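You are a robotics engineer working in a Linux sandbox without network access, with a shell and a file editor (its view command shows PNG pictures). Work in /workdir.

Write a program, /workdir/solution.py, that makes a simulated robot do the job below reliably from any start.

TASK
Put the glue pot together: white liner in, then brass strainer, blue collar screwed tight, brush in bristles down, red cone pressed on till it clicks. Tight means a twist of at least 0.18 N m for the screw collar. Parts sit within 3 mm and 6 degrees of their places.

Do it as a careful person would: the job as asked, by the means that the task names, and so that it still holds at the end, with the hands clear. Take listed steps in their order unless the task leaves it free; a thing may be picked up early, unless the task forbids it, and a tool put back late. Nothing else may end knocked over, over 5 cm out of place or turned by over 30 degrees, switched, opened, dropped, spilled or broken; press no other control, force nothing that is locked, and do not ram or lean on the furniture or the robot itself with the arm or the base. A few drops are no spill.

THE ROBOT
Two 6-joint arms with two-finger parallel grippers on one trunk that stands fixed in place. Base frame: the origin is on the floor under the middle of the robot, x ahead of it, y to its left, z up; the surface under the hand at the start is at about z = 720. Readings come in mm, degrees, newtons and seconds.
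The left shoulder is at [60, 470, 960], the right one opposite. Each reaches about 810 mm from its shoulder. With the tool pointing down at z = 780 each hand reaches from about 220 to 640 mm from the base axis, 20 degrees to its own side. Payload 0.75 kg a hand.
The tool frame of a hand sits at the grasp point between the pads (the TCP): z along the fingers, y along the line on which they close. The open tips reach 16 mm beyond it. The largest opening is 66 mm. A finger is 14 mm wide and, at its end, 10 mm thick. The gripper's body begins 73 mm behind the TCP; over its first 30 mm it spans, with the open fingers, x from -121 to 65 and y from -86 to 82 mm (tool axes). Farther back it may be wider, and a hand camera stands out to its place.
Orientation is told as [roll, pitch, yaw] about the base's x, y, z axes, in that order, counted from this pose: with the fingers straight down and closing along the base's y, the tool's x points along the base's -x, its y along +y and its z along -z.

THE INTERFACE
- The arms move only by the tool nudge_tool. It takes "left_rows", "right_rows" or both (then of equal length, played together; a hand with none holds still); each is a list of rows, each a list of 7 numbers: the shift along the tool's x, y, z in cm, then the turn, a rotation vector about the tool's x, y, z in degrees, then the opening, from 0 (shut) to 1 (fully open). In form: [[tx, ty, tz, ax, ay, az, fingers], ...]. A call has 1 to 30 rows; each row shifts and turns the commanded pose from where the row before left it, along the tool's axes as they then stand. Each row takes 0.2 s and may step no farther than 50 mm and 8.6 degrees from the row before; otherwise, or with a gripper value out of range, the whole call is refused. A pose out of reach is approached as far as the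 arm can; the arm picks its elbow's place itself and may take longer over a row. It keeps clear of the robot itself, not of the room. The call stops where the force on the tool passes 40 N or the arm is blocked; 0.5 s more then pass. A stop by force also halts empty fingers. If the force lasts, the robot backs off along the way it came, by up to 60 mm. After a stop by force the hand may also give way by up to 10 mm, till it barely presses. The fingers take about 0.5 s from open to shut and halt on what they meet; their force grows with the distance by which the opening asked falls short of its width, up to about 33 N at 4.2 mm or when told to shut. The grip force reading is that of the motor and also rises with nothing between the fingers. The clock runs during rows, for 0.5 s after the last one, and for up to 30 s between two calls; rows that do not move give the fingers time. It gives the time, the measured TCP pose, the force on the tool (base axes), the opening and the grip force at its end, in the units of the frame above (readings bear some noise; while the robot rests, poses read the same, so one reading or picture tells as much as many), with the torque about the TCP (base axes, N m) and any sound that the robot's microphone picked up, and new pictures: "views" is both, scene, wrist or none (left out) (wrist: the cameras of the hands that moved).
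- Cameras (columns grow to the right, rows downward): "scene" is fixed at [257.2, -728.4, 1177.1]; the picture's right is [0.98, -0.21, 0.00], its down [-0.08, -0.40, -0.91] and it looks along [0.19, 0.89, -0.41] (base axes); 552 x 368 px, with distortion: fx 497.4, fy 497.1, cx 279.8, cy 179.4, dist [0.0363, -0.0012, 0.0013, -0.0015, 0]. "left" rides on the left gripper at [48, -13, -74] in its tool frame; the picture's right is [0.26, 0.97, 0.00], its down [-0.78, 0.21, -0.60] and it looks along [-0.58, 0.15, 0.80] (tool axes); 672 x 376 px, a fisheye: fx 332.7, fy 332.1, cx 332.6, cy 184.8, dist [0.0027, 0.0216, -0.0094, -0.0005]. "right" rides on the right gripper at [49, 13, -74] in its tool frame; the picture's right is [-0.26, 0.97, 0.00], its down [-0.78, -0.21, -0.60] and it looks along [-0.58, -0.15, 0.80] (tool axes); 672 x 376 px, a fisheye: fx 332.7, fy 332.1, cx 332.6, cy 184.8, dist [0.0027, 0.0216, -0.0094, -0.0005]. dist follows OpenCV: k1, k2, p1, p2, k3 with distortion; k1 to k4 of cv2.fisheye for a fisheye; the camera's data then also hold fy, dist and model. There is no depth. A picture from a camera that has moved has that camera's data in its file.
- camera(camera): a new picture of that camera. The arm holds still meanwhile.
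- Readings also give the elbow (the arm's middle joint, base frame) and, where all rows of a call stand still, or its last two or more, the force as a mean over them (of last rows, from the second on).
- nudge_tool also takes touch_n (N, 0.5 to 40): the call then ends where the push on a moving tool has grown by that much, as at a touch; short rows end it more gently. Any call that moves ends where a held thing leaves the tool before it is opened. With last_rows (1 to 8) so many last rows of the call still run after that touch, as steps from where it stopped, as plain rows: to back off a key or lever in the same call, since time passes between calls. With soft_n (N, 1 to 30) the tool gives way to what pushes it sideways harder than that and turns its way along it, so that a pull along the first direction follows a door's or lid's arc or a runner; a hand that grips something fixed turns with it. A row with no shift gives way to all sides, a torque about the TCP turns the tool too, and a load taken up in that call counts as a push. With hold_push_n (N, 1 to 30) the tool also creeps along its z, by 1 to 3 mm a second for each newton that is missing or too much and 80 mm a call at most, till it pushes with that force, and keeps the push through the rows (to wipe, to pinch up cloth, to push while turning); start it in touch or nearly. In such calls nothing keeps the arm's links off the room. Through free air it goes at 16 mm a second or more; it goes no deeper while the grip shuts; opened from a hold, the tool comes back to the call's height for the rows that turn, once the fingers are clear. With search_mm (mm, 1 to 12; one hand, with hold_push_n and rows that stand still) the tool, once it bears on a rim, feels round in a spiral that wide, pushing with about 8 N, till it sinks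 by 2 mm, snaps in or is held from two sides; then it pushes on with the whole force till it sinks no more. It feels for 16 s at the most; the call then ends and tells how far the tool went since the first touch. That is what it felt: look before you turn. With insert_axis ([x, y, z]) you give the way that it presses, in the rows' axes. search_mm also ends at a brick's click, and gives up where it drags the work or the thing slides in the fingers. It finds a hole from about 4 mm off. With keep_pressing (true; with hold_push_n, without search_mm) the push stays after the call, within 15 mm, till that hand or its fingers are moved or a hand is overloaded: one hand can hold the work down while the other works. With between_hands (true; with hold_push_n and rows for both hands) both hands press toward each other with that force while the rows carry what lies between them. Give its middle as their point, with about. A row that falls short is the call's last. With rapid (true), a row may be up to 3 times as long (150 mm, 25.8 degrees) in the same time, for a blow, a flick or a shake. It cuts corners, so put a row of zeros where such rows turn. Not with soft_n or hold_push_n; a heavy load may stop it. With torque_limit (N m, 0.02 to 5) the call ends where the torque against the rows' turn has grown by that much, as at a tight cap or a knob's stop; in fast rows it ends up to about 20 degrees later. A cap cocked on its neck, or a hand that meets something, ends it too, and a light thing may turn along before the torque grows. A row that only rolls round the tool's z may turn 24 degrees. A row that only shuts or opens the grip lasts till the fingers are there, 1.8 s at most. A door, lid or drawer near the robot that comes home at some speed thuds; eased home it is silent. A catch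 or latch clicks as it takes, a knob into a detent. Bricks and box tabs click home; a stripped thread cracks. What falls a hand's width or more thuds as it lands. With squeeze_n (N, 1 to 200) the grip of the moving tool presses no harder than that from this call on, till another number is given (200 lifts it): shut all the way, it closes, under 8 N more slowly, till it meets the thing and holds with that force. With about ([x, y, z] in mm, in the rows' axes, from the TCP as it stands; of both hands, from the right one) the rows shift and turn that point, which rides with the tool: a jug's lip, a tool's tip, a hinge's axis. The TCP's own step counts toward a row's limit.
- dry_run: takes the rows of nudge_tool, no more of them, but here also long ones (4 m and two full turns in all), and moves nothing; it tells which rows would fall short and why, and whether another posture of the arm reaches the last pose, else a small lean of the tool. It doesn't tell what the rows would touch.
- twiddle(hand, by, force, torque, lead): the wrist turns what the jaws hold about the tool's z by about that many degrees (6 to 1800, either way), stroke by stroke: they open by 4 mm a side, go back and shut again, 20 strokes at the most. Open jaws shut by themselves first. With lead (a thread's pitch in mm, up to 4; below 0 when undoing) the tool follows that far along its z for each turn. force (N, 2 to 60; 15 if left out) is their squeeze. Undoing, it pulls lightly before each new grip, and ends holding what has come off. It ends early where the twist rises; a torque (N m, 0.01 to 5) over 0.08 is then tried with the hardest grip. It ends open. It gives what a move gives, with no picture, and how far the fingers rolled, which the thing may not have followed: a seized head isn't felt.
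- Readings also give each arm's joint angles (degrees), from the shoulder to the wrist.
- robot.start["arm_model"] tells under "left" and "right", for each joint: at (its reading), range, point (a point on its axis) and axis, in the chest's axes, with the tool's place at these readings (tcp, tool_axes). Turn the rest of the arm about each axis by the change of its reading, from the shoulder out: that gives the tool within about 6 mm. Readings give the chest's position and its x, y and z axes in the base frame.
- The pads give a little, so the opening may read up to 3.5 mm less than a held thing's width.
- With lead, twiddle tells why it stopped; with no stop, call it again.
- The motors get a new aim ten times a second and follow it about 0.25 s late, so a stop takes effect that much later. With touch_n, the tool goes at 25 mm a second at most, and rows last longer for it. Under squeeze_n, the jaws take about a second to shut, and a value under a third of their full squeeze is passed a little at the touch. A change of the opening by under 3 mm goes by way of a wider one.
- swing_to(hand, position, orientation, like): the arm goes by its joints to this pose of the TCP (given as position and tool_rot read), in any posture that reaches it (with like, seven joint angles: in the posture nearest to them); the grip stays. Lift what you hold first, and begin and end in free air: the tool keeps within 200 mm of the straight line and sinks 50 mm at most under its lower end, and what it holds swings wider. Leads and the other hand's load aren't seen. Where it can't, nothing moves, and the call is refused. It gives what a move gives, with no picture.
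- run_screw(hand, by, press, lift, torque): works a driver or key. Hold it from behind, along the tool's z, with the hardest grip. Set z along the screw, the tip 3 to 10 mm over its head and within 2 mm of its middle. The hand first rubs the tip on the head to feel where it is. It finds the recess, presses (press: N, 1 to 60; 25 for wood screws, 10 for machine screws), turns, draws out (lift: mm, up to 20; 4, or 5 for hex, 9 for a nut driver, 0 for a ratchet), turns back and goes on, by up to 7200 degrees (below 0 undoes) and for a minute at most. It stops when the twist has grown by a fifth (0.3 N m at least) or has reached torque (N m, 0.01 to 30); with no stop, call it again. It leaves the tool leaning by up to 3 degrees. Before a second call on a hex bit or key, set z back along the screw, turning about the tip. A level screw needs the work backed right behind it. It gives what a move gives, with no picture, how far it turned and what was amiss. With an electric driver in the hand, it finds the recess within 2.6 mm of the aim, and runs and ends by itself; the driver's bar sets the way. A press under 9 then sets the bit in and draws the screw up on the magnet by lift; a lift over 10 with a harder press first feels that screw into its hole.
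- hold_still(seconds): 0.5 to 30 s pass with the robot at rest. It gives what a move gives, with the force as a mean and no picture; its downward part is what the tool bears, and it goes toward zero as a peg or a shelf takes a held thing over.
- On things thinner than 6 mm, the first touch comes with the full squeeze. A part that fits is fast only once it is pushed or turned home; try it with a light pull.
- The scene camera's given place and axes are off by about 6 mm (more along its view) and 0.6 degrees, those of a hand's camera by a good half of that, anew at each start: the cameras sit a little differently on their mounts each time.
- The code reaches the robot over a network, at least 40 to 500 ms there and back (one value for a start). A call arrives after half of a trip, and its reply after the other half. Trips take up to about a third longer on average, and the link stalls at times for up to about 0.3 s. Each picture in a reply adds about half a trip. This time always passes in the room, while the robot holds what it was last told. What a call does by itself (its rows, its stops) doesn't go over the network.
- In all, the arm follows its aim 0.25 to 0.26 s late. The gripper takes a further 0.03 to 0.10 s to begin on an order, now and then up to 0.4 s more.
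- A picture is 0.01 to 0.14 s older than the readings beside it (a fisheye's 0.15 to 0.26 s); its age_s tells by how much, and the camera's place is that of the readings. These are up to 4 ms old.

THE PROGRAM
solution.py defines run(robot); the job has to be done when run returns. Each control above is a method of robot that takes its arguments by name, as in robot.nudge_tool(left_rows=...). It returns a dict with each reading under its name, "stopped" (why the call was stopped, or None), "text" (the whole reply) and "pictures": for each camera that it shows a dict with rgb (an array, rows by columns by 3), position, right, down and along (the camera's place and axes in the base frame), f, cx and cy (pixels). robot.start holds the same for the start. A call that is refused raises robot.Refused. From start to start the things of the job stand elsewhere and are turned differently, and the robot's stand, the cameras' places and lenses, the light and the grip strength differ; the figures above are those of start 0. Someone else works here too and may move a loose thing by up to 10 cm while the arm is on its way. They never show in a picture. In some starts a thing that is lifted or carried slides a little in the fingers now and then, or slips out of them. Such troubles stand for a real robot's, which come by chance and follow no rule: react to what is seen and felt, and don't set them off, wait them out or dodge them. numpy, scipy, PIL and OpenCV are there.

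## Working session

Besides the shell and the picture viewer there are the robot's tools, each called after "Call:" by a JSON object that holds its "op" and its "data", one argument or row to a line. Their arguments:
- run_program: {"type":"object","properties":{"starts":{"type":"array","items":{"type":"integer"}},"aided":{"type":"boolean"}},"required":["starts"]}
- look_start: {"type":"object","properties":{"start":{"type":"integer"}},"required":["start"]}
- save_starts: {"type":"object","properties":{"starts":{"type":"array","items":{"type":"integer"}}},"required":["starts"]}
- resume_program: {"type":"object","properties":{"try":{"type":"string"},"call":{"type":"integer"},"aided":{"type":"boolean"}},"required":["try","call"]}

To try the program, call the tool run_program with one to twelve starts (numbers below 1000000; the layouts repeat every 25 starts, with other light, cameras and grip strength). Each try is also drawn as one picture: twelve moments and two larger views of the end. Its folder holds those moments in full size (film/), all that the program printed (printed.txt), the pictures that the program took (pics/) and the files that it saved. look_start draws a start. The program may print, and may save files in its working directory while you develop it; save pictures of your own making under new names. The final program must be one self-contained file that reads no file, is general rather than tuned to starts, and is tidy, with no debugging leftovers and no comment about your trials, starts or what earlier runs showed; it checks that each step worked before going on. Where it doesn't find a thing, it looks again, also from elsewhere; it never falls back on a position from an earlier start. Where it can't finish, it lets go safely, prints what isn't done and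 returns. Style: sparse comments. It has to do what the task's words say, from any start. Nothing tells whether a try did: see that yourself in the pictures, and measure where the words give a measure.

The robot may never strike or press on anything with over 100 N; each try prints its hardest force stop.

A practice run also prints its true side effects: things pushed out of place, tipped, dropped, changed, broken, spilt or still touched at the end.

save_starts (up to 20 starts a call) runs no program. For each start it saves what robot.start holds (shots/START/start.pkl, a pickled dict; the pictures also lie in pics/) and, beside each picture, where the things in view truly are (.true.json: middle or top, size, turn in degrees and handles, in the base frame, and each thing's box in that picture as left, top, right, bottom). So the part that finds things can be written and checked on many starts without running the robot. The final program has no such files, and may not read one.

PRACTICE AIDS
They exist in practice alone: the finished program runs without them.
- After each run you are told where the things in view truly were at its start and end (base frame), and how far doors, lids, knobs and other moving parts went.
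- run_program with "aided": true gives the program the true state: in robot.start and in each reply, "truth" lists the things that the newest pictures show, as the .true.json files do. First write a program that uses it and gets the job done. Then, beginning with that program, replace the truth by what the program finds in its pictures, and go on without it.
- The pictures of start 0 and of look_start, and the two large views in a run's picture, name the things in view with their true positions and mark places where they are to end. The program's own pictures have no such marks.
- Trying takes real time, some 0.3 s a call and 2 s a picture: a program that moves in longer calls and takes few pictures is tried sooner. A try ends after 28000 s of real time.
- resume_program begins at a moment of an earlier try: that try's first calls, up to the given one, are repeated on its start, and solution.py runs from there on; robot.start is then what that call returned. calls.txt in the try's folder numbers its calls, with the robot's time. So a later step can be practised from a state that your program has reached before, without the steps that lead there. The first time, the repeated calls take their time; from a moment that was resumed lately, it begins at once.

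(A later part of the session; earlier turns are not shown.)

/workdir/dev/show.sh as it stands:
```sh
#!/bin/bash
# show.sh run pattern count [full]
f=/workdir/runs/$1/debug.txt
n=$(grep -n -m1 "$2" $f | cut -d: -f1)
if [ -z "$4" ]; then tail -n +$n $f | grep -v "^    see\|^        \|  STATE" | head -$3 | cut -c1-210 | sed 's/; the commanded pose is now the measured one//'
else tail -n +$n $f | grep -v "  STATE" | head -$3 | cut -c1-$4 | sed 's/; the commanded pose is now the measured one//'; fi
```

Call:
{"op": "run_program", "data": {
  "starts": [0,8,11,18,12,20],
  "aided": true
}}

```text
start 0: the program ran to its end; ended at 655 s after 226 calls; force stops 0; side effects: none; picture: runs/021_start0/film.png
truly, at the start (base frame, mm): glue pot middle [457.0, -91.0, 759.0], turned -86.0 degrees; liner middle [526.0, 185.0, 755.0], turned -6.0 degrees; strainer middle [539.0, 60.0, 755.0], turned -27.0 degrees; pot brush middle [414.0, 47.0, 777.0], turned 87.0 degrees; screw collar middle [444.0, -239.0, 740.0], turned 71.0 degrees; cone cap middle [533.0, -221.0, 748.0], turned 46.0 degrees; brush holder middle [592.0, -60.0, 749.0], turned -90.0 degrees; gluer switch middle [682.0, 205.0, 831.0], turned to -45.0 degrees (shut -45.0, open 45.0); belt switch middle [682.0, 262.0, 831.0], turned to -45.0 degrees (shut -45.0, open 45.0); belt speed dial middle [682.0, 319.0, 831.0], turned to -45.0 degrees (shut -45.0, open 45.0)
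truly, at the end (base frame, mm): glue pot middle [457.0, -90.0, 759.0], turned -87.0 degrees; screw collar middle [457.0, -90.0, 810.0], turned 74.0 degrees; cone cap middle [457.0, -90.0, 849.0], turned 56.0 degrees; heater switch middle [682.0, 376.0, 831.0], turned to -45.0 degrees (shut -45.0, open 45.0); belt speed dial middle [682.0, 319.0, 831.0], turned to -45.0 degrees (shut -45.0, open 45.0); temperature dial middle [682.0, 433.0, 831.0], turned to 0.0 degrees (shut -45.0, open 45.0); belt switch middle [682.0, 262.0, 831.0], turned to -45.0 degrees (shut -45.0, open 45.0); gluer switch middle [682.0, 205.0, 831.0], turned to -45.0 degrees (shut -45.0, open 45.0)
truly, parts that move: gluer switch turns from -45 (shut) to 45 (open) degrees: -45 at the start, -45 to -45 on the way, -45 at the end; belt switch turns from -45 (shut) to 45 (open) degrees: -45 at the start, -45 to -45 on the way, -45 at the end; belt speed dial turns from -45 (shut) to 45 (open) degrees: -45 at the start, -45 to -45 on the way, -45 at the end; heater switch turns from -45 (shut) to 45 (open) degrees: -45 at the start, -45 to -45 on the way, -45 at the end; temperature dial turns from -45 (shut) to 45 (open) degrees: 0 at the start, 0 to 0 on the way, 0 at the end
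The glue pot is put together.
real 1268 cpu 125 calls 226

start 8: the program ran to its end; ended at 764 s after 245 calls; force stops 0; side effects: none; picture: runs/021_start8/film.png
truly, at the start (base frame, mm): glue pot middle [486.0, -71.0, 759.0], turned -2.0 degrees; liner middle [488.0, 180.0, 755.0], turned 74.0 degrees; strainer middle [581.0, 76.0, 755.0], turned 62.0 degrees; pot brush middle [498.0, 107.0, 777.0], turned 3.0 degrees; screw collar middle [502.0, -270.0, 740.0], turned 59.0 degrees; cone cap middle [613.0, -89.0, 748.0], turned -78.0 degrees; brush holder middle [592.0, -10.0, 749.0], turned -90.0 degrees; gluer switch middle [682.0, 255.0, 831.0], turned to -45.0 degrees (shut -45.0, open 45.0)
truly, at the end (base frame, mm): glue pot middle [487.0, -69.0, 759.0], turned -4.0 degrees; screw collar middle [487.0, -69.0, 810.0], turned 68.0 degrees; cone cap middle [487.0, -69.0, 849.0], turned -166.0 degrees; belt speed dial middle [682.0, 369.0, 831.0], turned to -45.0 degrees (shut -45.0, open 45.0); heater switch middle [682.0, 426.0, 831.0], turned to -45.0 degrees (shut -45.0, open 45.0); belt switch middle [682.0, 312.0, 831.0], turned to -45.0 degrees (shut -45.0, open 45.0); temperature dial middle [682.0, 483.0, 831.0], turned to 0.0 degrees (shut -45.0, open 45.0); gluer switch middle [682.0, 255.0, 831.0], turned to -45.0 degrees (shut -45.0, open 45.0)
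truly, parts that move: gluer switch turns from -45 (shut) to 45 (open) degrees: -45 at the start, -45 to -45 on the way, -45 at the end; belt speed dial turns from -45 (shut) to 45 (open) degrees: -45 at the start, -45 to -45 on the way, -45 at the end; heater switch turns from -45 (shut) to 45 (open) degrees: -45 at the start, -45 to -45 on the way, -45 at the end; belt switch turns from -45 (shut) to 45 (open) degrees: -45 at the start, -45 to -45 on the way, -45 at the end; temperature dial turns from -45 (shut) to 45 (open) degrees: 0 at the start, 0 to 0 on the way, 0 at the end
With the strainer: something is in the way of the left hand.
With the strainer: the strainer has moved.
With the collar: the collar does not go in.
With the brush: something is in the way of the left hand.
With the cone: something is in the way of the right hand.
With the cone: stopped in row 4 (right hand): the force on the tool changed by as much as was asked; the commanded pose now lies on the row's line, as far along as the tool got.
With the cone: stopped in row 4 (right hand): the force on the tool changed by as much as was asked; the commanded pose now lies on the row's line, as far along as the tool got.
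With the cone: stopped in row 4 (right hand): the force on the tool changed by as much as was asked; the commanded pose now lies on the row's line, as far along as the tool got.
The glue pot is put together.
real 1297 cpu 137 calls 245

start 11: the program ran to its end; ended at 265 s after 90 calls; force stops 0; side effects: gp strainer is still touched; picture: runs/021_start11/film.png
truly, at the start (base frame, mm): glue pot middle [379.0, -77.0, 759.0], turned -100.0 degrees; liner middle [459.0, 164.0, 755.0], turned 119.0 degrees; strainer middle [453.0, 51.0, 755.0], turned 101.0 degrees; pot brush middle [503.0, -78.0, 785.0], turned 73.0 degrees; screw collar middle [384.0, -217.0, 740.0], turned -94.0 degrees; cone cap middle [506.0, -253.0, 748.0], turned 42.0 degrees; brush holder middle [498.0, -56.0, 749.0], turned -99.0 degrees; gluer switch middle [632.0, 205.0, 831.0], turned to -45.0 degrees (shut -45.0, open 45.0); belt switch middle [632.0, 262.0, 831.0], turned to -45.0 degrees (shut -45.0, open 45.0); belt speed dial middle [632.0, 319.0, 831.0], turned to -45.0 degrees (shut -45.0, open 45.0)
truly, at the end (base frame, mm): glue pot middle [379.0, -78.0, 759.0], turned -100.0 degrees; liner middle [378.0, -77.0, 773.0], turned 107.0 degrees; strainer middle [433.0, 40.0, 757.0], turned 102.0 degrees; pot brush middle [503.0, -78.0, 785.0], turned 73.0 degrees; screw collar middle [384.0, -217.0, 740.0], turned -94.0 degrees; cone cap middle [506.0, -253.0, 748.0], turned 42.0 degrees; brush holder middle [498.0, -56.0, 749.0], turned -99.0 degrees; gluer switch middle [632.0, 205.0, 831.0], turned to -45.0 degrees (shut -45.0, open 45.0); belt switch middle [632.0, 262.0, 831.0], turned to -45.0 degrees (shut -45.0, open 45.0); belt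 speed dial middle [632.0, 319.0, 831.0], turned to -45.0 degrees (shut -45.0, open 45.0); heater switch middle [632.0, 376.0, 831.0], turned to -45.0 degrees (shut -45.0, open 45.0); temperature dial middle [632.0, 433.0, 831.0], turned to 0.0 degrees (shut -45.0, open 45.0)
truly, parts that move: gluer switch turns from -45 (shut) to 45 (open) degrees: -45 at the start, -45 to -45 on the way, -45 at the end; belt switch turns from -45 (shut) to 45 (open) degrees: -45 at the start, -45 to -45 on the way, -45 at the end; belt speed dial turns from -45 (shut) to 45 (open) degrees: -45 at the start, -45 to -45 on the way, -45 at the end; heater switch turns from -45 (shut) to 45 (open) degrees: -45 at the start, -45 to -45 on the way, -45 at the end; temperature dial turns from -45 (shut) to 45 (open) degrees: 0 at the start, 0 to 0 on the way, 0 at the end
With the strainer: something is in the way of the left hand.
With the strainer: something is in the way of the left hand.
With the strainer: something is in the way of the left hand.
With the strainer: something is in the way of the left hand.
With the strainer: something is in the way of the left hand.
With the strainer: something is in the way of the left hand.
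With the strainer: something is in the way of the left hand.
With the strainer: something is in the way of the left hand.
With the strainer: something is in the way of the left hand.
Giving up: the strainer does not get into its place.
The left hand is not clear: something is in the way of the left hand.
Not done: strainer, collar, brush, cone.
real 537 cpu 90 calls 90

start 18: the program ran to its end; ended at 509 s after 166 calls; force stops 1, the hardest at 40 N; side effects: gp collar is still touched; picture: runs/021_start18/film.png
truly, at the start (base frame, mm): glue pot middle [544.0, -97.0, 759.0], turned -109.0 degrees; liner middle [530.0, 134.0, 755.0], turned -128.0 degrees; strainer middle [410.0, 9.0, 755.0], turned -63.0 degrees; pot brush middle [353.0, 90.0, 777.0], turned 51.0 degrees; screw collar middle [433.0, 181.0, 740.0], turned 146.0 degrees; cone cap middle [413.0, -143.0, 748.0], turned -103.0 degrees; brush holder middle [542.0, 40.0, 749.0], turned -90.0 degrees; gluer switch middle [632.0, 305.0, 831.0], turned to -45.0 degrees (shut -45.0, open 45.0); belt switch middle [632.0, 362.0, 831.0], turned to -45.0 degrees (shut -45.0, open 45.0)
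truly, at the end (base frame, mm): glue pot middle [386.0, -9.0, 759.0], turned -49.0 degrees; strainer middle [385.0, -10.0, 781.0], turned -27.0 degrees; pot brush middle [353.0, 90.0, 777.0], turned 51.0 degrees; screw collar middle [386.0, -9.0, 816.0], turned 107.0 degrees; cone cap middle [340.0, -86.0, 748.0], turned -49.0 degrees; brush holder middle [542.0, 40.0, 749.0], turned -90.0 degrees; belt switch middle [632.0, 362.0, 831.0], turned to -45.0 degrees (shut -45.0, open 45.0); belt speed dial middle [632.0, 419.0, 831.0], turned to -45.0 degrees (shut -45.0, open 45.0); gluer switch middle [632.0, 305.0, 831.0], turned to -45.0 degrees (shut -45.0, open 45.0); heater switch middle [632.0, 476.0, 831.0], turned to -45.0 degrees (shut -45.0, open 45.0); temperature dial middle [632.0, 533.0, 831.0], turned to 0.0 degrees (shut -45.0, open 45.0)
truly, parts that move: gluer switch turns from -45 (shut) to 45 (open) degrees: -45 at the start, -45 to -45 on the way, -45 at the end; belt switch turns from -45 (shut) to 45 (open) degrees: -45 at the start, -45 to -45 on the way, -45 at the end; temperature dial turns from -45 (shut) to 45 (open) degrees: 0 at the start, 0 to 0 on the way, 0 at the end; belt speed dial turns from -45 (shut) to 45 (open) degrees: -45 at the start, -45 to -45 on the way, -45 at the end; heater switch turns from -45 (shut) to 45 (open) degrees: -45 at the start, -45 to -45 on the way, -45 at the end
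With the collar: the collar does not go in.
With the collar: the collar does not go in.
With the collar: something is in the way of the right hand.
With the collar: the pot has moved.
With the collar: something is in the way of the right hand.
With the collar: something is in the way of the right hand.
With the collar: something is in the way of the right hand.
With the collar: something is in the way of the right hand.
With the collar: something is in the way of the right hand.
Giving up: the collar does not get into its place.
The right hand is not clear: stopped in row 7 (right hand): the force on the tool passed its limit at 40 N (the readings are from after the stop); the commanded pose is now the measured one.
Not done: collar, brush, cone.
real 1192 cpu 174 calls 166

start 12: the program ran to its end; ended at 635 s after 193 calls; force stops 0; side effects: none; picture: runs/021_start12/film.png
truly, at the start (base frame, mm): glue pot middle [467.0, -6.0, 759.0], turned -106.0 degrees; liner middle [481.0, 158.0, 755.0], turned -24.0 degrees; strainer middle [583.0, 196.0, 755.0], turned 139.0 degrees; pot brush middle [600.0, -32.0, 777.0], turned 35.0 degrees; screw collar middle [472.0, -217.0, 740.0], turned 86.0 degrees; cone cap middle [581.0, -179.0, 748.0], turned -62.0 degrees; gluer switch middle [682.0, 255.0, 831.0], turned to -45.0 degrees (shut -45.0, open 45.0); belt switch middle [682.0, 312.0, 831.0], turned to -45.0 degrees (shut -45.0, open 45.0); brush holder middle [605.0, 8.0, 749.0], turned -95.0 degrees; belt speed dial middle [682.0, 369.0, 831.0], turned to -45.0 degrees (shut -45.0, open 45.0); heater switch middle [682.0, 426.0, 831.0], turned to -45.0 degrees (shut -45.0, open 45.0)
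truly, at the end (base frame, mm): glue pot middle [440.0, -30.0, 759.0], turned -111.0 degrees; screw collar middle [440.0, -30.0, 810.0], turned 95.0 degrees; cone cap middle [440.0, -30.0, 849.0], turned -45.0 degrees; belt speed dial middle [682.0, 369.0, 831.0], turned to -45.0 degrees (shut -45.0, open 45.0); heater switch middle [682.0, 426.0, 831.0], turned to -45.0 degrees (shut -45.0, open 45.0); belt switch middle [682.0, 312.0, 831.0], turned to -45.0 degrees (shut -45.0, open 45.0); temperature dial middle [682.0, 483.0, 831.0], turned to 0.0 degrees (shut -45.0, open 45.0); gluer switch middle [682.0, 255.0, 831.0], turned to -45.0 degrees (shut -45.0, open 45.0)
truly, parts that move: gluer switch turns from -45 (shut) to 45 (open) degrees: -45 at the start, -45 to -45 on the way, -45 at the end; belt switch turns from -45 (shut) to 45 (open) degrees: -45 at the start, -45 to -45 on the way, -45 at the end; belt speed dial turns from -45 (shut) to 45 (open) degrees: -45 at the start, -45 to -45 on the way, -45 at the end; heater switch turns from -45 (shut) to 45 (open) degrees: -45 at the start, -45 to -45 on the way, -45 at the end; temperature dial turns from -45 (shut) to 45 (open) degrees: 0 at the start, 0 to 0 on the way, 0 at the end
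With the collar: stopped in row 7 (right hand): the force on the tool changed by as much as was asked; the commanded pose now lies on the row's line, as far along as the tool got.
The glue pot is put together.
real 1179 cpu 121 calls 193

start 20: the program ran to its end; ended at 582 s after 178 calls; force stops 0; side effects: none; picture: runs/021_start20/film.png
truly, at the start (base frame, mm): glue pot middle [370.0, 140.0, 759.0], turned -90.0 degrees; liner middle [377.0, 294.0, 755.0], turned 59.0 degrees; strainer middle [367.0, 379.0, 755.0], turned 37.0 degrees; pot brush middle [351.0, -74.0, 777.0], turned -73.0 degrees; screw collar middle [328.0, 19.0, 740.0], turned -18.0 degrees; cone cap middle [498.0, -3.0, 748.0], turned -39.0 degrees; belt switch middle [582.0, 462.0, 831.0], turned to -45.0 degrees (shut -45.0, open 45.0); gluer switch middle [582.0, 405.0, 831.0], turned to -45.0 degrees (shut -45.0, open 45.0); belt speed dial middle [582.0, 519.0, 831.0], turned to -45.0 degrees (shut -45.0, open 45.0); heater switch middle [582.0, 576.0, 831.0], turned to -45.0 degrees (shut -45.0, open 45.0); brush holder middle [492.0, 140.0, 749.0], turned -90.0 degrees; temperature dial middle [582.0, 633.0, 831.0], turned to 0.0 degrees (shut -45.0, open 45.0)
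truly, at the end (base frame, mm): glue pot middle [370.0, 140.0, 759.0], turned -90.0 degrees; screw collar middle [370.0, 140.0, 810.0], turned 43.0 degrees; cone cap middle [370.0, 140.0, 849.0], turned -38.0 degrees; belt switch middle [582.0, 462.0, 831.0], turned to -45.0 degrees (shut -45.0, open 45.0); gluer switch middle [582.0, 405.0, 831.0], turned to -45.0 degrees (shut -45.0, open 45.0); belt speed dial middle [582.0, 519.0, 831.0], turned to -45.0 degrees (shut -45.0, open 45.0); temperature dial middle [582.0, 633.0, 831.0], turned to 0.0 degrees (shut -45.0, open 45.0); brush holder middle [492.0, 140.0, 749.0], turned -90.0 degrees
truly, parts that move: belt switch turns from -45 (shut) to 45 (open) degrees: -45 at the start, -45 to -45 on the way, -45 at the end; gluer switch turns from -45 (shut) to 45 (open) degrees: -45 at the start, -45 to -45 on the way, -45 at the end; belt speed dial turns from -45 (shut) to 45 (open) degrees: -45 at the start, -45 to -45 on the way, -45 at the end; heater switch turns from -45 (shut) to 45 (open) degrees: -45 at the start, -45 to -45 on the way, -45 at the end; temperature dial turns from -45 (shut) to 45 (open) degrees: 0 at the start, 0 to 0 on the way, 0 at the end
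The glue pot is put together.
real 1045 cpu 120 calls 178
```

```bash
cd /workdir; grep -c LAG runs/021_*/debug.txt; dev/show.sh 021_start11 "STEP pick strainer" 60 260
```

```text
runs/021_start0/debug.txt:14
runs/021_start11/debug.txt:33
runs/021_start12/debug.txt:20
runs/021_start18/debug.txt:19
runs/021_start20/debug.txt:12
runs/021_start8/debug.txt:30
STEP pick strainer left
    LAG left 8.2
#38 t141.8 nudge l n19  p[437.4  73.8 837. ] F[ 0.5 -1.7  2.6] Tz-0.01 op65.8/0.1 
    see #39 l:pot(167,0.77,2.6) l:str(309,0.85,1.5) l:bru(119,0.87,1.9) l:hol(178,0.85,1.0)
        pot*[377.2 -75.3 721.6][ 0.2 -0.1] T[ 1.7 -2.6 -1.1]t0y-100 | lin?[377.3 -75.8 738.2][ 0.1 -0.4] at[-0.  -0.5 16.6] T[ 1.7 -2.  -0.4]t0y104 | str*[451.2  52.7 720.8][0.  0.1] T[ 1.8 -1.7 -0.5]t0y101
    LAG left 9.3
#40 t145.9 nudge l n11  p[453.7  53.  815.5] F[-1.5  1.8  2.5] Tz-0.08 op65.8/0.0 
    miss [1.4 2.6 0.6]
With the strainer: something is in the way of the left hand.
    LAG left 12.7
#41 t147.4 nudge l n4  p[448.2  52.  822.2] F[-0.4  0.1 -3.8] Tz0.03 op65.8/0.1 
PLAN strainer left tilt 20 cost 27 heading -50
STEP pick strainer left
    LAG left 9.7
#42 t152.5 nudge l n9  p[439.8  72.6 835.6] F[-1.5  0.7  2.2] Tz-0.03 op65.8/0.0 
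    see #43 l:pot(166,0.77,1.9) l:str(312,0.86,1.3) l:bru(121,0.88,1.5) l:hol(179,0.86,1.0)
        pot*[377.3 -75.3 721.5][ 0.2 -0.1] T[ 1.6 -2.7 -1. ]t0y-100 | lin?[377.3 -75.8 738.1][ 0.1 -0.3] at[ 0.  -0.5 16.6] T[ 1.7 -2.  -0.3]t0y104 | str*[451.3  52.7 720.8][0.  0.1] T[ 1.7 -1.7 -0.5]t0y101
    LAG left 11.6
#44 t156.8 nudge l n11  p[455.3  53.4 819.5] F[ 1.8 -1.7  2.7] Tz-0.03 op65.8/0.1 
    miss [0.  1.2 0.1]
    see #45 l:pot(180,0.72,0.7) l:str(318,0.93,1.6) l:bru(140,0.79,1.3) l:hol(196,0.85,1.3)
        pot*[377.3 -75.3 721.5][ 0.1 -0.1] T[ 1.6 -2.7 -1. ]t0y-100 | lin?[377.3 -75.8 738.2][ 0.  -0.3] at[-0.  -0.5 16.7] T[ 1.6 -2.  -0.4]t0y104 | str*[451.2  52.8 720.8][0.  0.1] T[ 1.8 -1.8 -0.5]t0y101
    miss [0.2 0.8 0.1]
    LAG left 11.4
#46 t160.4 nudge l n6 touch_=14 p[454.8  52.5 795.1] F[-0.3  0.8  1.9] Tz-0.02 op65.8/0.1 
    see #47 l:pot(136,0.70,2.5) l:str(413,0.86,1.2) l:bru(144,0.88,1.0) l:hol(178,0.86,1.2)
        pot*[377.2 -75.2 721.6][ 0.1 -0.1] T[ 1.7 -2.7 -1.1]t0y-100 | lin?[377.3 -75.7 738.3][ 0.  -0.3] at[-0.  -0.5 16.7] T[ 1.7 -2.1 -0.5]t0y104 | str*[451.1  52.9 721. ][0.  0.1] T[ 1.9 -2.  -0.7]t0y101
    miss [1.4 0.4 0.2]
    miss [1.4 0.4 0.2]
#48 t162.9 nudge l n2  p[455.5  52.6 794.2] F[-0.8  1.4  3.5] Tz-0.03 op48.3/32.1 
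    LAG left 12.5
#49 t164.8 nudge l n6  p[450.9  51.2 809.2] F[ 0.9 -0.9 -4.4] Tz0.03 op48.3/31.3 
    see #50 l:str(412,0.86,0.9) l:pot(173,0.71,1.7) l:bru(140,0.82,1.1) l:hol(112,0.78,1.3)
        pot*[377.2 -75.2 721.6][ 0. -0.] T[ 1.7 -2.7 -1.1]t0y-100 | lin?[377.3 -75.7 738.3][ 0.  -0.3] at[-0.  -0.4 16.7] T[ 1.7 -2.1 -0.5]t0y104 | str*[445.5  51.6 737.2][ 1.  -0.4] in[25.1  0.  64.8][-19.7   0.3 -53.8] T[ 1.9 -2.4 -0.9]t1y100
STEP insert strainer left
    LAG left 10.1
#51 t170.9 nudge l n19  p[379.4 -76.2 910.5] F[-7.9 12.9 -2.2] Tz0.02 op48.3/32.0 
    see #52 l:str(410,0.85,0.2) l:col(130,0.94,1.0) l:bru(105,0.91,2.0) l:hol(170,0.91,0.7) r:str(108,0.76,1.3) r:pot(197,0.77,0.9) r:lin(86,0.97,0.9) r:col(155,0.90,1.6) r:bru(76,0.79,1.8) r:con(61,0.98,1.6) r:hol(68,0.87,1.1)
        pot*[377.3 -75.2 721.3][ 0. -0.] T[ 1.6 -2.8 -0.8]t0y-100 | lin*[377.4 -75.7 737.9][-0.  -0.4] at[ 0.  -0.4 16.6] T[ 1.7 -2.1 -0.1]t0y104 | str*[377.3 -74.7 837.2][ 0.2 -0. ] in[25.1  0.  64.8][-19.7   0.4 -53.8] pot[ -0.    0.5 115.9] T[ 1.6 -2.3 -0.9
    LAG left 11.7
#53 t175.8 nudge l n9  p[379.1 -76.8 887.2] F[ 0.7 -1.9  2.4] Tz-0.07 op48.3/31.7 
    miss [0.6 1.7 0.5]
With the strainer: something is in the way of the left hand.
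    LAG left 13.6
#54 t177.2 nudge l n4  p[374.3 -78.2 890.9] F[-1.5  1.6 -4.3] Tz0.05 op48.3/32.1 
STEP insert strainer left
#55 t178.9 nudge l n5  p[379.2 -76.  906.8] F[  6.4 -11.5  -0.8] Tz-0.01 op48.3/31.8 
    see #56 l:str(410,0.85,0.4) l:col(112,0.97,0.5) l:bru(101,0.94,1.4) l:hol(173,0.92,0.6) r:str(107,0.74,0.8) r:pot(197,0.76,0.5) r:lin(86,0.97,0.8) r:col(155,0.88,1.5) r:bru(76,0.80,1.6) r:con(61,0.98,1.7) r:hol(68,0.86,1.2)
        pot*[377.4 -75.2 721.3][ 0. -0.] T[ 1.6 -2.8 -0.8]t0y-100 | lin*[377.4 -75.6 737.8][-0.1 -0.4] at[ 0.  -0.4 16.6] T[ 1.6 -2.2 -0. ]t0y104 | str*[377.2 -74.  833.4][ 0.2 -0.3] in[25.1  0.  64.9][-19.7   0.3 -53.8] pot[ -0.2   1.1 112.1] T[ 1.7 -1.8 -0.1
    LAG left 12.1
#57 t183.8 nudge l n8  p[377.6 -77.1 881.6] F[-4.8 10.8  4.1] Tz-0.01 op48.3/31.8 
    miss [2.5 7.5 0.3]
#58 t186.4 nudge l n10  p[376.6 -75.6 883.6] F[-0.4  0.8  1.8] Tz-0.04 op48.3/31.8 
    miss [4.1 5.4 0.8]
With the strainer: something is in the way of the left hand.
    LAG left 14.1
#59 t187.8 nudge l n4  p[371.2 -75.7 888.7] F[ 2.7 -6.2 -3. ] Tz-0.02 op48.3/31.9 
STEP insert strainer left
    LAG left 11.2
#60 t189.5 nudge l n5  p[379.2 -76.2 910.9] F[ 5.8 -9.9 -1.1] Tz-0.01 op48.3/31.9 
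```

```bash
cd /workdir; grep -v "^    see\|^        \|  STATE" runs/021_start8/debug.txt | cut -c1-170 | grep -B7 -A3 "^With" | head -120
```

```text
PLAN strainer left tilt 40 cost 113 heading -90
STEP pick strainer left
    LAG left 10.4
#34 t141.7 nudge l n19  p[583.3 128.4 834.9] F[ 3.8 -1.3  3. ] Tz-0.21 op65.8/0.0 
    LAG left 12.4
#36 t147.4 nudge l n14  p[577.   78.7 809.1] F[ 1.6 -0.3  2.5] Tz-0.12 op65.8/0.0 
    miss [ 9.8 10.3  1.2]
With the strainer: something is in the way of the left hand.
    LAG left 14.0
#37 t149.5 nudge l n6  p[569.8  75.  832. ] F[-1.3  0.3 -4.4] Tz0.16 op65.8/0.0 
PLAN strainer left tilt 40 cost 114 heading -90
STEP pick strainer left
    LAG left 10.6
#38 t154.8 nudge l n10  p[584.2 126.2 838. ] F[ 1.6 -1.2  2.6] Tz-0.13 op65.8/0.0 
With the strainer: the strainer has moved.
#40 t157.9 swing l n0 positi=[584.1, 126.4, 837.6] orient=[-8.2, -41.0, -80.3] like=[21.7, 56.9, 0.0, 50.1, 43.9, 64.9, -78.2] p[583.1 127.7 832.1] F[ 0.4 -0.4  1.3] Tz0.
PLAN strainer left tilt 40 cost 63 heading -20
STEP pick strainer left
--
    seating collar [25.2  2.3  0.3]
#78 t275.1 nudge r n14 hold_p=6 search=4 p[488.4 -64.4 832.2] F[7.1 5.8 3.7] Tz0.0 op57.9/30.5 ['the right tool went since the first touch: [-0.8, 1.7, -8.2]', 'stopped i
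    seating collar [17.4  3.7  0.5]
#79 t278.2 nudge r n11 hold_p=7 p[488.9 -64.3 832.2] F[6.3 5.  9. ] Tz-0.02 op57.9/30.0 
    seating collar [17.4  3.9  0.7]
    seating collar [17.6  4.2  1.4]
#81 t283.0 nudge r n7  p[487.7 -67.1 860. ] F[11.8 11.9 -1.5] Tz-0.02 op57.9/29.5 
With the collar: the collar does not go in.
STEP insert collar right
#82 t284.9 nudge r n4  p[487.8 -68.7 872.7] F[-3.  -1.8 -4.8] Tz-0.05 op57.9/30.0 
#84 t290.9 nudge r n9  p[487.2 -69.6 842.6] F[3.  2.7 3.9] Tz0.04 op57.9/30.0 
--
#149 t502.7 nudge r n30  p[ 364.3 -357.2  990.7] F[6.8 0.9 2.3] Tz0.05 op66.0/0.1 
#150 t504.6 nudge r n5  p[ 353.3 -363.   990. ] F[6.5 1.9 0.8] Tz0.04 op66.0/0.0 
    LAG left 9.2
#151 t511.0 nudge l n27  p[518.5 155.9 875.2] F[-10.3   4.1   0.3] Tz0.09 op35.3/0.0 
    LAG left 12.3
#153 t515.8 nudge l n10  p[497.7 110.8 855.5] F[ 2.4 -1.1  3.3] Tz-0.18 op35.3/0.1 
    miss [ 5.7 10.   0.8]
With the brush: something is in the way of the left hand.
    LAG left 11.4
#154 t517.6 nudge l n5  p[497.3 109.7 874.8] F[-1.   0.5 -4.6] Tz0.14 op35.3/0.1 
#155 t518.8 swing l n0 positi=[497.3, 109.7, 874.8] orient=[-8.0, -41.9, -100.5] like=[25.7, 46.8, 0.0, 62.5, 44.6, 73.6, -92.2] p[496.9 110.2 871.3] F[-1.1  0.1  2.1] Tz
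--
STEP pick cone right
#183 t599.1 nudge l n30  p[355.7 371.9 988.5] F[ 7.3 -1.4 -0.6] Tz0.04 op35.6/0.1 
#184 t600.3 nudge l n2  p[354.9 371.9 988.7] F[ 7.7 -1.4  0.6] Tz0.06 op35.6/0.0 
#185 t607.1 nudge r n29  p[ 601.6 -141.   825.8] F[-6.9 -3.5  2.5] Tz0.09 op61.9/0.2 
    LAG right 8.2
#187 t612.5 nudge r n14  p[615.2 -96.1 803.3] F[-8.3 -4.5  2.2] Tz0.08 op61.9/0.0 
    miss [2.1 4.6 1. ]
With the cone: something is in the way of the right hand.
    LAG right 13.3
#188 t614.1 nudge r n4  p[610.9 -95.9 809.8] F[ 9.   3.4 -4.9] Tz-0.11 op61.9/0.0 
PLAN cone right tilt 40 cost 96 heading 70
--
#189 t618.9 nudge r n11  p[ 603.5 -139.7  828.3] F[3.  1.7 1.7] Tz0.16 op61.9/0.1 
    LAG right 8.4
#191 t624.2 nudge r n14  p[616.2 -95.5 807. ] F[3.  2.1 1.7] Tz0.08 op61.9/0.0 
    miss [1.  0.6 0.3]
    miss [1.  1.2 0.3]
    LAG right 10.0
#193 t627.6 nudge r n12 touch_=14 p[616.5 -95.3 799.5] F[-1.8 -2.  -0.3] Tz-0.04 op61.9/0.1 ["stopped in row 4 (right hand): the force on the tool changed by as much as w
With the cone: stopped in row 4 (right hand): the force on the tool changed by as much as was asked; the commanded pose now lies on the row's line, as far along as the to
#194 t629.6 nudge r n5  p[618.7 -93.9 834.8] F[14.1  7.  -3.4] Tz-0.13 op61.9/0.1 
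#195 t630.7 swing r n0 positi=[618.7, -93.9, 834.8] orient=[3.2, -43.2, 63.8] like=[26.1, 56.2, 0.0, 52.7, 41.3, 44.4, -62.4] p[618.4 -95.  829.5] F[3.1 1.2 1.8] Tz0.13 o
PLAN cone right tilt 40 cost 96 heading 70
STEP pick cone right
#196 t635.0 nudge r n9  p[ 599.4 -137.7  826.9] F[11.7  4.7 -4.4] Tz0.13 op61.9/0.1 
#198 t640.6 nudge r n14  p[617.2 -96.2 805. ] F[3.3 1.8 2.5] Tz0.09 op61.9/0.0 
    miss [0.8 2.8 0.3]
    miss [1.4 3.  0.3]
#200 t643.9 nudge r n12 touch_=14 p[616.7 -96.4 798.3] F[-0.6 -0.5 -0.1] Tz-0.09 op61.9/0.0 ["stopped in row 4 (right hand): the force on the tool changed by as much as w
With the cone: stopped in row 4 (right hand): the force on the tool changed by as much as was asked; the commanded pose now lies on the row's line, as far along as the to
#201 t645.8 nudge r n5  p[617.9 -94.9 833. ] F[12.7  5.1 -3.4] Tz-0.12 op61.9/0.1 
#202 t646.9 swing r n0 positi=[617.9, -94.9, 833.0] orient=[3.5, -42.7, 63.7] like=[26.0, 56.3, 0.0, 52.6, 41.0, 44.8, -62.1] p[614.8 -96.4 824.1] F[-8.  -2.9  0.4] Tz-0.
PLAN cone right tilt 40 cost 96 heading 70
STEP pick cone right
#203 t651.4 nudge r n9  p[ 602.9 -137.2  829.4] F[11.4  5.4 -2.8] Tz0.15 op61.9/0.1 
#205 t656.8 nudge r n14  p[617.  -96.  805.4] F[3.2 1.5 2.2] Tz0.13 op61.9/0.1 
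    miss [1.  2.4 0.3]
    miss [1.3 2.5 0.3]
#207 t660.2 nudge r n12 touch_=14 p[615.8 -96.  798.3] F[-8.5 -3.8 -0.7] Tz-0.13 op61.9/0.0 ["stopped in row 4 (right hand): the force on the tool changed by as much as w
With the cone: stopped in row 4 (right hand): the force on the tool changed by as much as was asked; the commanded pose now lies on the row's line, as far along as the to
#208 t662.1 nudge r n5  p[618.3 -94.8 830.9] F[ 9.2  5.4 -3.6] Tz-0.14 op61.9/0.1 
#209 t663.2 swing r n0 positi=[618.3, -94.8, 830.9] orient=[3.6, -42.7, 63.7] like=[26.0, 56.6, 0.0, 52.4, 41.1, 44.8, -62.3] p[616.1 -95.8 823.8] F[-3.6 -1.5  1.3] Tz-0.
PLAN cone right tilt 40 cost 97 heading 70
```

```bash
cd /workdir; grep -v "^    see\|^        \|  STATE\|LAG" runs/021_start8/debug.txt | cut -c1-150 | sed -n '/^#209/,/^#222/p'; echo; grep -v "^    see\|^        \|  STATE\|LAG" runs/021_start12/debug.txt | cut -c1-150 | grep -B8 -A12 "^With"; echo;  dev/show.sh 021_start18 "STEP slide" 95 | grep -v LAG | cut -c1-160
```

```text
#209 t663.2 swing r n0 positi=[618.3, -94.8, 830.9] orient=[3.6, -42.7, 63.7] like=[26.0, 56.6, 0.0, 52.4, 41.1, 44.8, -62.3] p[616.1 -95.8 823.8] F[-
PLAN cone right tilt 40 cost 97 heading 70
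STEP pick cone right
#210 t667.6 nudge r n9  p[ 601.8 -137.1  827.3] F[12.4  5.4 -3.4] Tz0.14 op61.9/0.1 
#212 t672.9 nudge r n14  p[614.8 -97.1 802. ] F[-4.2 -3.1  3.6] Tz0.15 op61.9/0.1 
    miss [3.3 5.6 1.2]
#213 t675.7 nudge r n10  p[618.5 -93.  810.3] F[-0.6 -1.7  2. ] Tz0.11 op61.9/0.0 
    miss [2.6 2.6 0.4]
#214 t678.4 nudge r n9  p[617.5 -96.9 807.4] F[-5.6 -2.9  1.9] Tz-0.1 op61.9/0.1 
    miss [1.9 0.3 0.2]
    miss [2.1 0.2 0.2]
#216 t683.9 nudge r n12 touch_=14 p[618.4 -94.1 751.4] F[-9.4 -4.3  3.6] Tz0.12 op61.9/0.0 
    miss [1.6 1.6 0.5]
    miss [1.6 1.6 0.5]
#218 t686.9 nudge r n2  p[620.2 -93.  752.3] F[1.  0.5 1.8] Tz0.12 op41.0/29.7 
#219 t689.0 nudge r n6  p[618.5 -93.4 778.6] F[13.4  6.6 -6. ] Tz-0.12 op41.0/30.9 
STEP insert cone right
#221 t698.2 nudge r n30  p[499.5 -76.9 928.9] F[ 9.7 11.9  0.3] Tz-0.02 op41.0/29.7 
#222 t701.0 nudge r n9  p[485.5 -73.6 913. ] F[0.7 1.8 2.9] Tz-0.09 op41.0/29.9 

    miss [0.7 2.7 0.6]
    miss [1.4 2.9 0.7]
#98 t345.4 nudge r n9  p[439.  -25.4 845.7] F[1.1 1.  3.3] Tz0.01 op65.7/0.1 
    miss [1.5 1.3 0.5]
#99 t348.4 nudge r n10  p[437.8 -25.7 845.3] F[2.9 2.7 2.6] Tz0.02 op65.7/0.0 
    miss [0.3 1.  0.3]
    miss [0.4 0.5 0.3]
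#101 t354.2 nudge r n7 touch_=14 p[436.  -25.9 812.9] F[-5.2 -6.3  0. ] Tz-0.05 op65.7/0.1 ["stopped in row 7 (right hand): the force on the tool chan
With the collar: stopped in row 7 (right hand): the force on the tool changed by as much as was asked; the commanded pose now lies on the row's line, 
#102 t357.1 nudge r n9  p[436.7 -25.3 871.7] F[-1.1 -1.6 -4.3] Tz0.02 op65.7/0.0 
STEP stroke right
    seating collar [4.4 0.3 0.2]
#103 t359.2 nudge r n6  p[437.5 -24.9 860.5] F[2.2 3.4 3.3] Tz0.03 op65.7/0.0 
#104 t362.0 nudge r n9  p[437.8 -26.6 842.9] F[2.6 3.7 2.9] Tz0.0 op65.7/0.1 
    miss [1.  1.3 0.4]
#105 t364.9 nudge r n9  p[437.2 -26.4 842.2] F[3.8 3.6 2.7] Tz0.0 op65.7/0.0 
    miss [0.8 2.  0.1]
    miss [0.9 2.3 0.1]
#107 t370.0 nudge r n6 touch_=14 p[438.2 -24.5 818.9] F[2.6 2.  2.8] Tz0.01 op65.7/0.2 
#108 t372.1 nudge r n2  p[438.8 -25.3 818.4] F[ 0.4 -1.5  7.3] Tz0.05 op58.2/26.0 
#109 t379.0 nudge r n30 hold_p=8 torque=0.2 p[438.1 -24.4 816.6] F[-4.8 -7.4 11.9] Tz0.05 op58.2/26.3 

STEP slide_pot
PLAN pot right tilt 10 cost 21 heading 40
#58 t195.5 nudge r n6  p[ 539.5 -107.7  858.2] F[-13.5 -10.4  -0.4] Tz0.02 op66.1/0.1 
#60 t199.6 nudge r n11  p[546.8 -98.9 836. ] F[1.9 1.1 2.3] Tz0.01 op66.1/0.2 
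    miss [1.7 3.  0.6]
#61 t202.1 nudge r n9  p[ 550.1 -100.7  841.1] F[3.6 2.  3.3] Tz-0.03 op66.1/0.1 
    miss [2.2 2.2 0.5]
#62 t204.7 nudge r n10  p[547.9 -99.9 836.7] F[3.4 1.9 2.4] Tz0.04 op66.1/0.1 
    miss [0.7 2.2 0.4]
    miss [0.8 2.6 0.5]
#64 t209.7 nudge r n12 touch_=14 p[548.  -99.5 781.5] F[-5.5 -2.9  2.5] Tz-0.01 op66.1/0.0 
    miss [0.6 0.3 0.3]
    miss [0.6 0.3 0.3]
#66 t212.4 nudge r n2  p[548.2 -99.7 781. ] F[-9.1 -6.5  3.4] Tz-0.01 op51.8/32.8 
#67 t216.7 nudge r n18  p[ 525.5 -124.2  781. ] F[15.3 15.2 -8.4] Tz0.27 op51.8/32.9 
#68 t217.9 nudge r n2  p[ 529.  -130.6  783.5] F[11.5 10.  -4.1] Tz0.04 op66.0/0.2 
#69 t220.9 nudge r n11  p[ 529.9 -132.   847.7] F[-0.8 -0.7 -5. ] Tz-0.02 op65.9/0.0 
PLAN collar left tilt 5 cost 26 heading 0
STEP pick collar left
#71 t249.3 nudge r n30  p[ 354.9 -422.1  990.4] F[7.7 0.1 1.9] Tz0.0 op65.9/0.1 
#72 t254.6 nudge l n23  p[433.7 176.1 801.3] F[-6.2  5.2  2.8] Tz0.03 op65.2/0.0 
#74 t258.3 nudge l n9  p[435.3 179.  784.6] F[ 1.2 -1.   3.1] Tz0.08 op65.2/0.1 
    miss [1.4 0.3 0.1]
    miss [1.5 0.7 0.1]
#76 t262.3 nudge l n9 touch_=14 p[437.6 174.8 745.8] F[-6.   5.7  3. ] Tz-0.08 op65.2/0.0 
    miss [3.5 0.6 0.1]
    miss [3.5 0.6 0.1]
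#78 t265.0 nudge l n2  p[438.4 174.5 746.1] F[-3.6  1.1  4.8] Tz0.0 op58.1/32.4 
#79 t266.9 nudge l n6  p[434.4 179.  765.6] F[ 4.7 -3.6 -5.5] Tz-0.05 op58.1/33.0 
STEP put_down collar left
#81 t286.6 nudge l n24  p[387.8 -10.7 779.8] F[ 0.9 -2.4  2.2] Tz0.07 op57.9/32.0 
#83 t291.1 nudge l n10  p[391.5  -7.4 748. ] F[-4.5  8.6  2.2] Tz0.0 op57.9/32.2 
    miss [3.  3.4 0.3]
    miss [3.  3.4 0.3]
#84 t293.3 nudge l n8 hold_p=4 p[392.1  -9.3 747.1] F[-4.6  7.7  7.9] Tz-0.06 op57.9/32.1 
#85 t294.5 nudge l n2  p[391.2  -7.8 741.2] F[-7.3 12.8  2.5] Tz-0.03 op66.0/0.1 
#86 t297.1 nudge l n9  p[391.9  -8.6 798.9] F[ 0.7 -0.6 -4.9] Tz-0.02 op66.0/0.0 
PLAN collar right tilt 10 cost 13 heading 60
STEP pick collar right
#88 t309.6 nudge l n30  p[354.2 368.5 981.2] F[ 6.9 -0.8  0.6] Tz-0.04 op66.0/0.0 
#89 t310.8 nudge l n3  p[351.6 371.2 980.4] F[ 7.6 -0.3  0.8] Tz-0.11 op66.0/0.0 
#90 t317.2 nudge r n28  p[383.  -18.  797.1] F[ -7. -10.   1.] Tz0.01 op65.9/0.0 
#92 t321.3 nudge r n10  p[388.   -9.4 780.9] F[0.6 1.  2.6] Tz0.03 op65.9/0.0 
    miss [2.9 1.6 0.8]
#93 t323.8 nudge r n9  p[392.8  -8.3 784.2] F[1.9 1.6 3. ] Tz0.0 op65.9/0.0 
    miss [2.2 1.8 0.4]
#94 t326.2 nudge r n9  p[390.5  -8.5 782. ] F[2.3 3.  3. ] Tz0.03 op65.9/0.0 
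    miss [0.4 0.5 0.1]
    miss [0.8 0.7 0. ]
#96 t330.4 nudge r n9 touch_=14 p[390.5  -9.1 743.4] F[-5.9 -6.7  4.3] Tz-0.02 op65.9/0.0 
    miss [0.4 0.6 0.2]
    miss [0.4 0.6 0.2]
#98 t333.1 nudge r n2  p[393.1  -7.5 743.6] F[0.9 1.2 2.9] Tz-0.01 op58.0/33.5 
#99 t334.9 nudge r n6  p[390.  -10.3 765.2] F[ 6.5 10.  -4.7] Tz0.02 op58.0/32.8 
STEP insert collar right
#101 t340.2 nudge r n14  p[ 518.7 -109.   874.4] F[-6.8  3.5 -4. ] Tz-0.04 op57.8/33.1 
#104 t350.3 nudge r n9  p[ 529.9 -127.6  850.2] F[ 6.9  2.6 13.8] Tz0.09 op57.8/32.6 
    miss [2.6 3.5 0.2]
#105 t352.7 nudge r n9  p[ 525.3 -126.   838. ] F[3.7 1.6 2.9] Tz0.04 op57.8/32.4 
    miss [3.1 8.7 0.8]
#106 t355.2 nudge r n9  p[ 527.4 -125.   845.5] F[2.4 1.5 2.1] Tz0.03 op57.8/32.7 
    miss [1.  1.2 0.1]
    miss [1.2 1.4 0.1]
    seating collar [31.7  1.2  0.1]
#108 t361.3 nudge r n16 hold_p=5 p[ 528.2 -124.5  833.4] F[ 1.2 -0.5  6.5] Tz-0.07 op57.8/33.6 
    seating collar [20.   1.   0.5]
#109 t364.3 nudge r n12 hold_p=6 p[ 528.  -124.8  830.8] F[1.3 0.9 7. ] Tz0.0 op57.8/33.4 
    seating collar [17.3  0.7  0.4]
#110 t367.1 nudge r n11 hold_p=7 p[ 528.1 -124.8  830.8] F[3.6 1.6 9.2] Tz0.09 op57.8/33.0 
    seating collar [17.4  0.7  0.5]
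    seating collar [17.3  0.7  0.3]
#112 t371.4 nudge r n7  p[ 524.9 -126.4  850. ] F[ 1.5  1.6 -5.2] Tz0.01 op57.8/33.2 
With the collar: the collar does not go in.
#113 t372.7 nudge r n3  p[ 524.3 -126.9  859.2] F[-0.6 -1.  -5.8] Tz0.02 op57.8/32.7 
STEP insert collar right
#114 t374.1 nudge r n4  p[ 528.5 -125.2  871.4] F[-1.4 -2.  -5.4] Tz0.0 op57.8/33.2 
#116 t379.2 nudge r n9  p[ 530.7 -125.3  851.2] F[3.4 1.7 6.8] Tz0.05 op57.8/33.3 
    miss [3.5 4.4 0.8]
#117 t381.7 nudge r n9  p[ 527.3 -126.   850.2] F[-6.3 -7.4  9.3] Tz0.03 op57.8/33.5 
    miss [1.2 3.4 0.1]
    miss [2.4 4.9 0.7]
#119 t386.6 nudge r n9  p[ 526.7 -124.4  845.9] F[3.6 1.8 2.3] Tz-0.02 op57.8/33.4 
    miss [1.1 1.  0.4]
    miss [1.3 1.4 0.4]
    seating collar [31.7  1.5  0.4]
#121 t393.0 nudge r n16 hold_p=5 p[ 528.  -124.9  830.7] F[-1.1 -2.9  6.4] Tz0.03 op57.8/33.1 
    seating collar [17.   0.3  0.7]
#122 t395.8 nudge r n11 hold_p=6 p[ 528.  -124.9  830.7] F[-0.3 -1.6  8.5] Tz-0.02 op57.8/33.0 
    seating collar [17.   0.3  0.8]
    seating collar [17.   0.7  0.7]
#124 t400.4 nudge r n7  p[ 519.3 -128.2  835.1] F[ -6.9  -5.4 -17.3] Tz0.0 op57.8/32.7 
With the collar: the collar does not go in.
```

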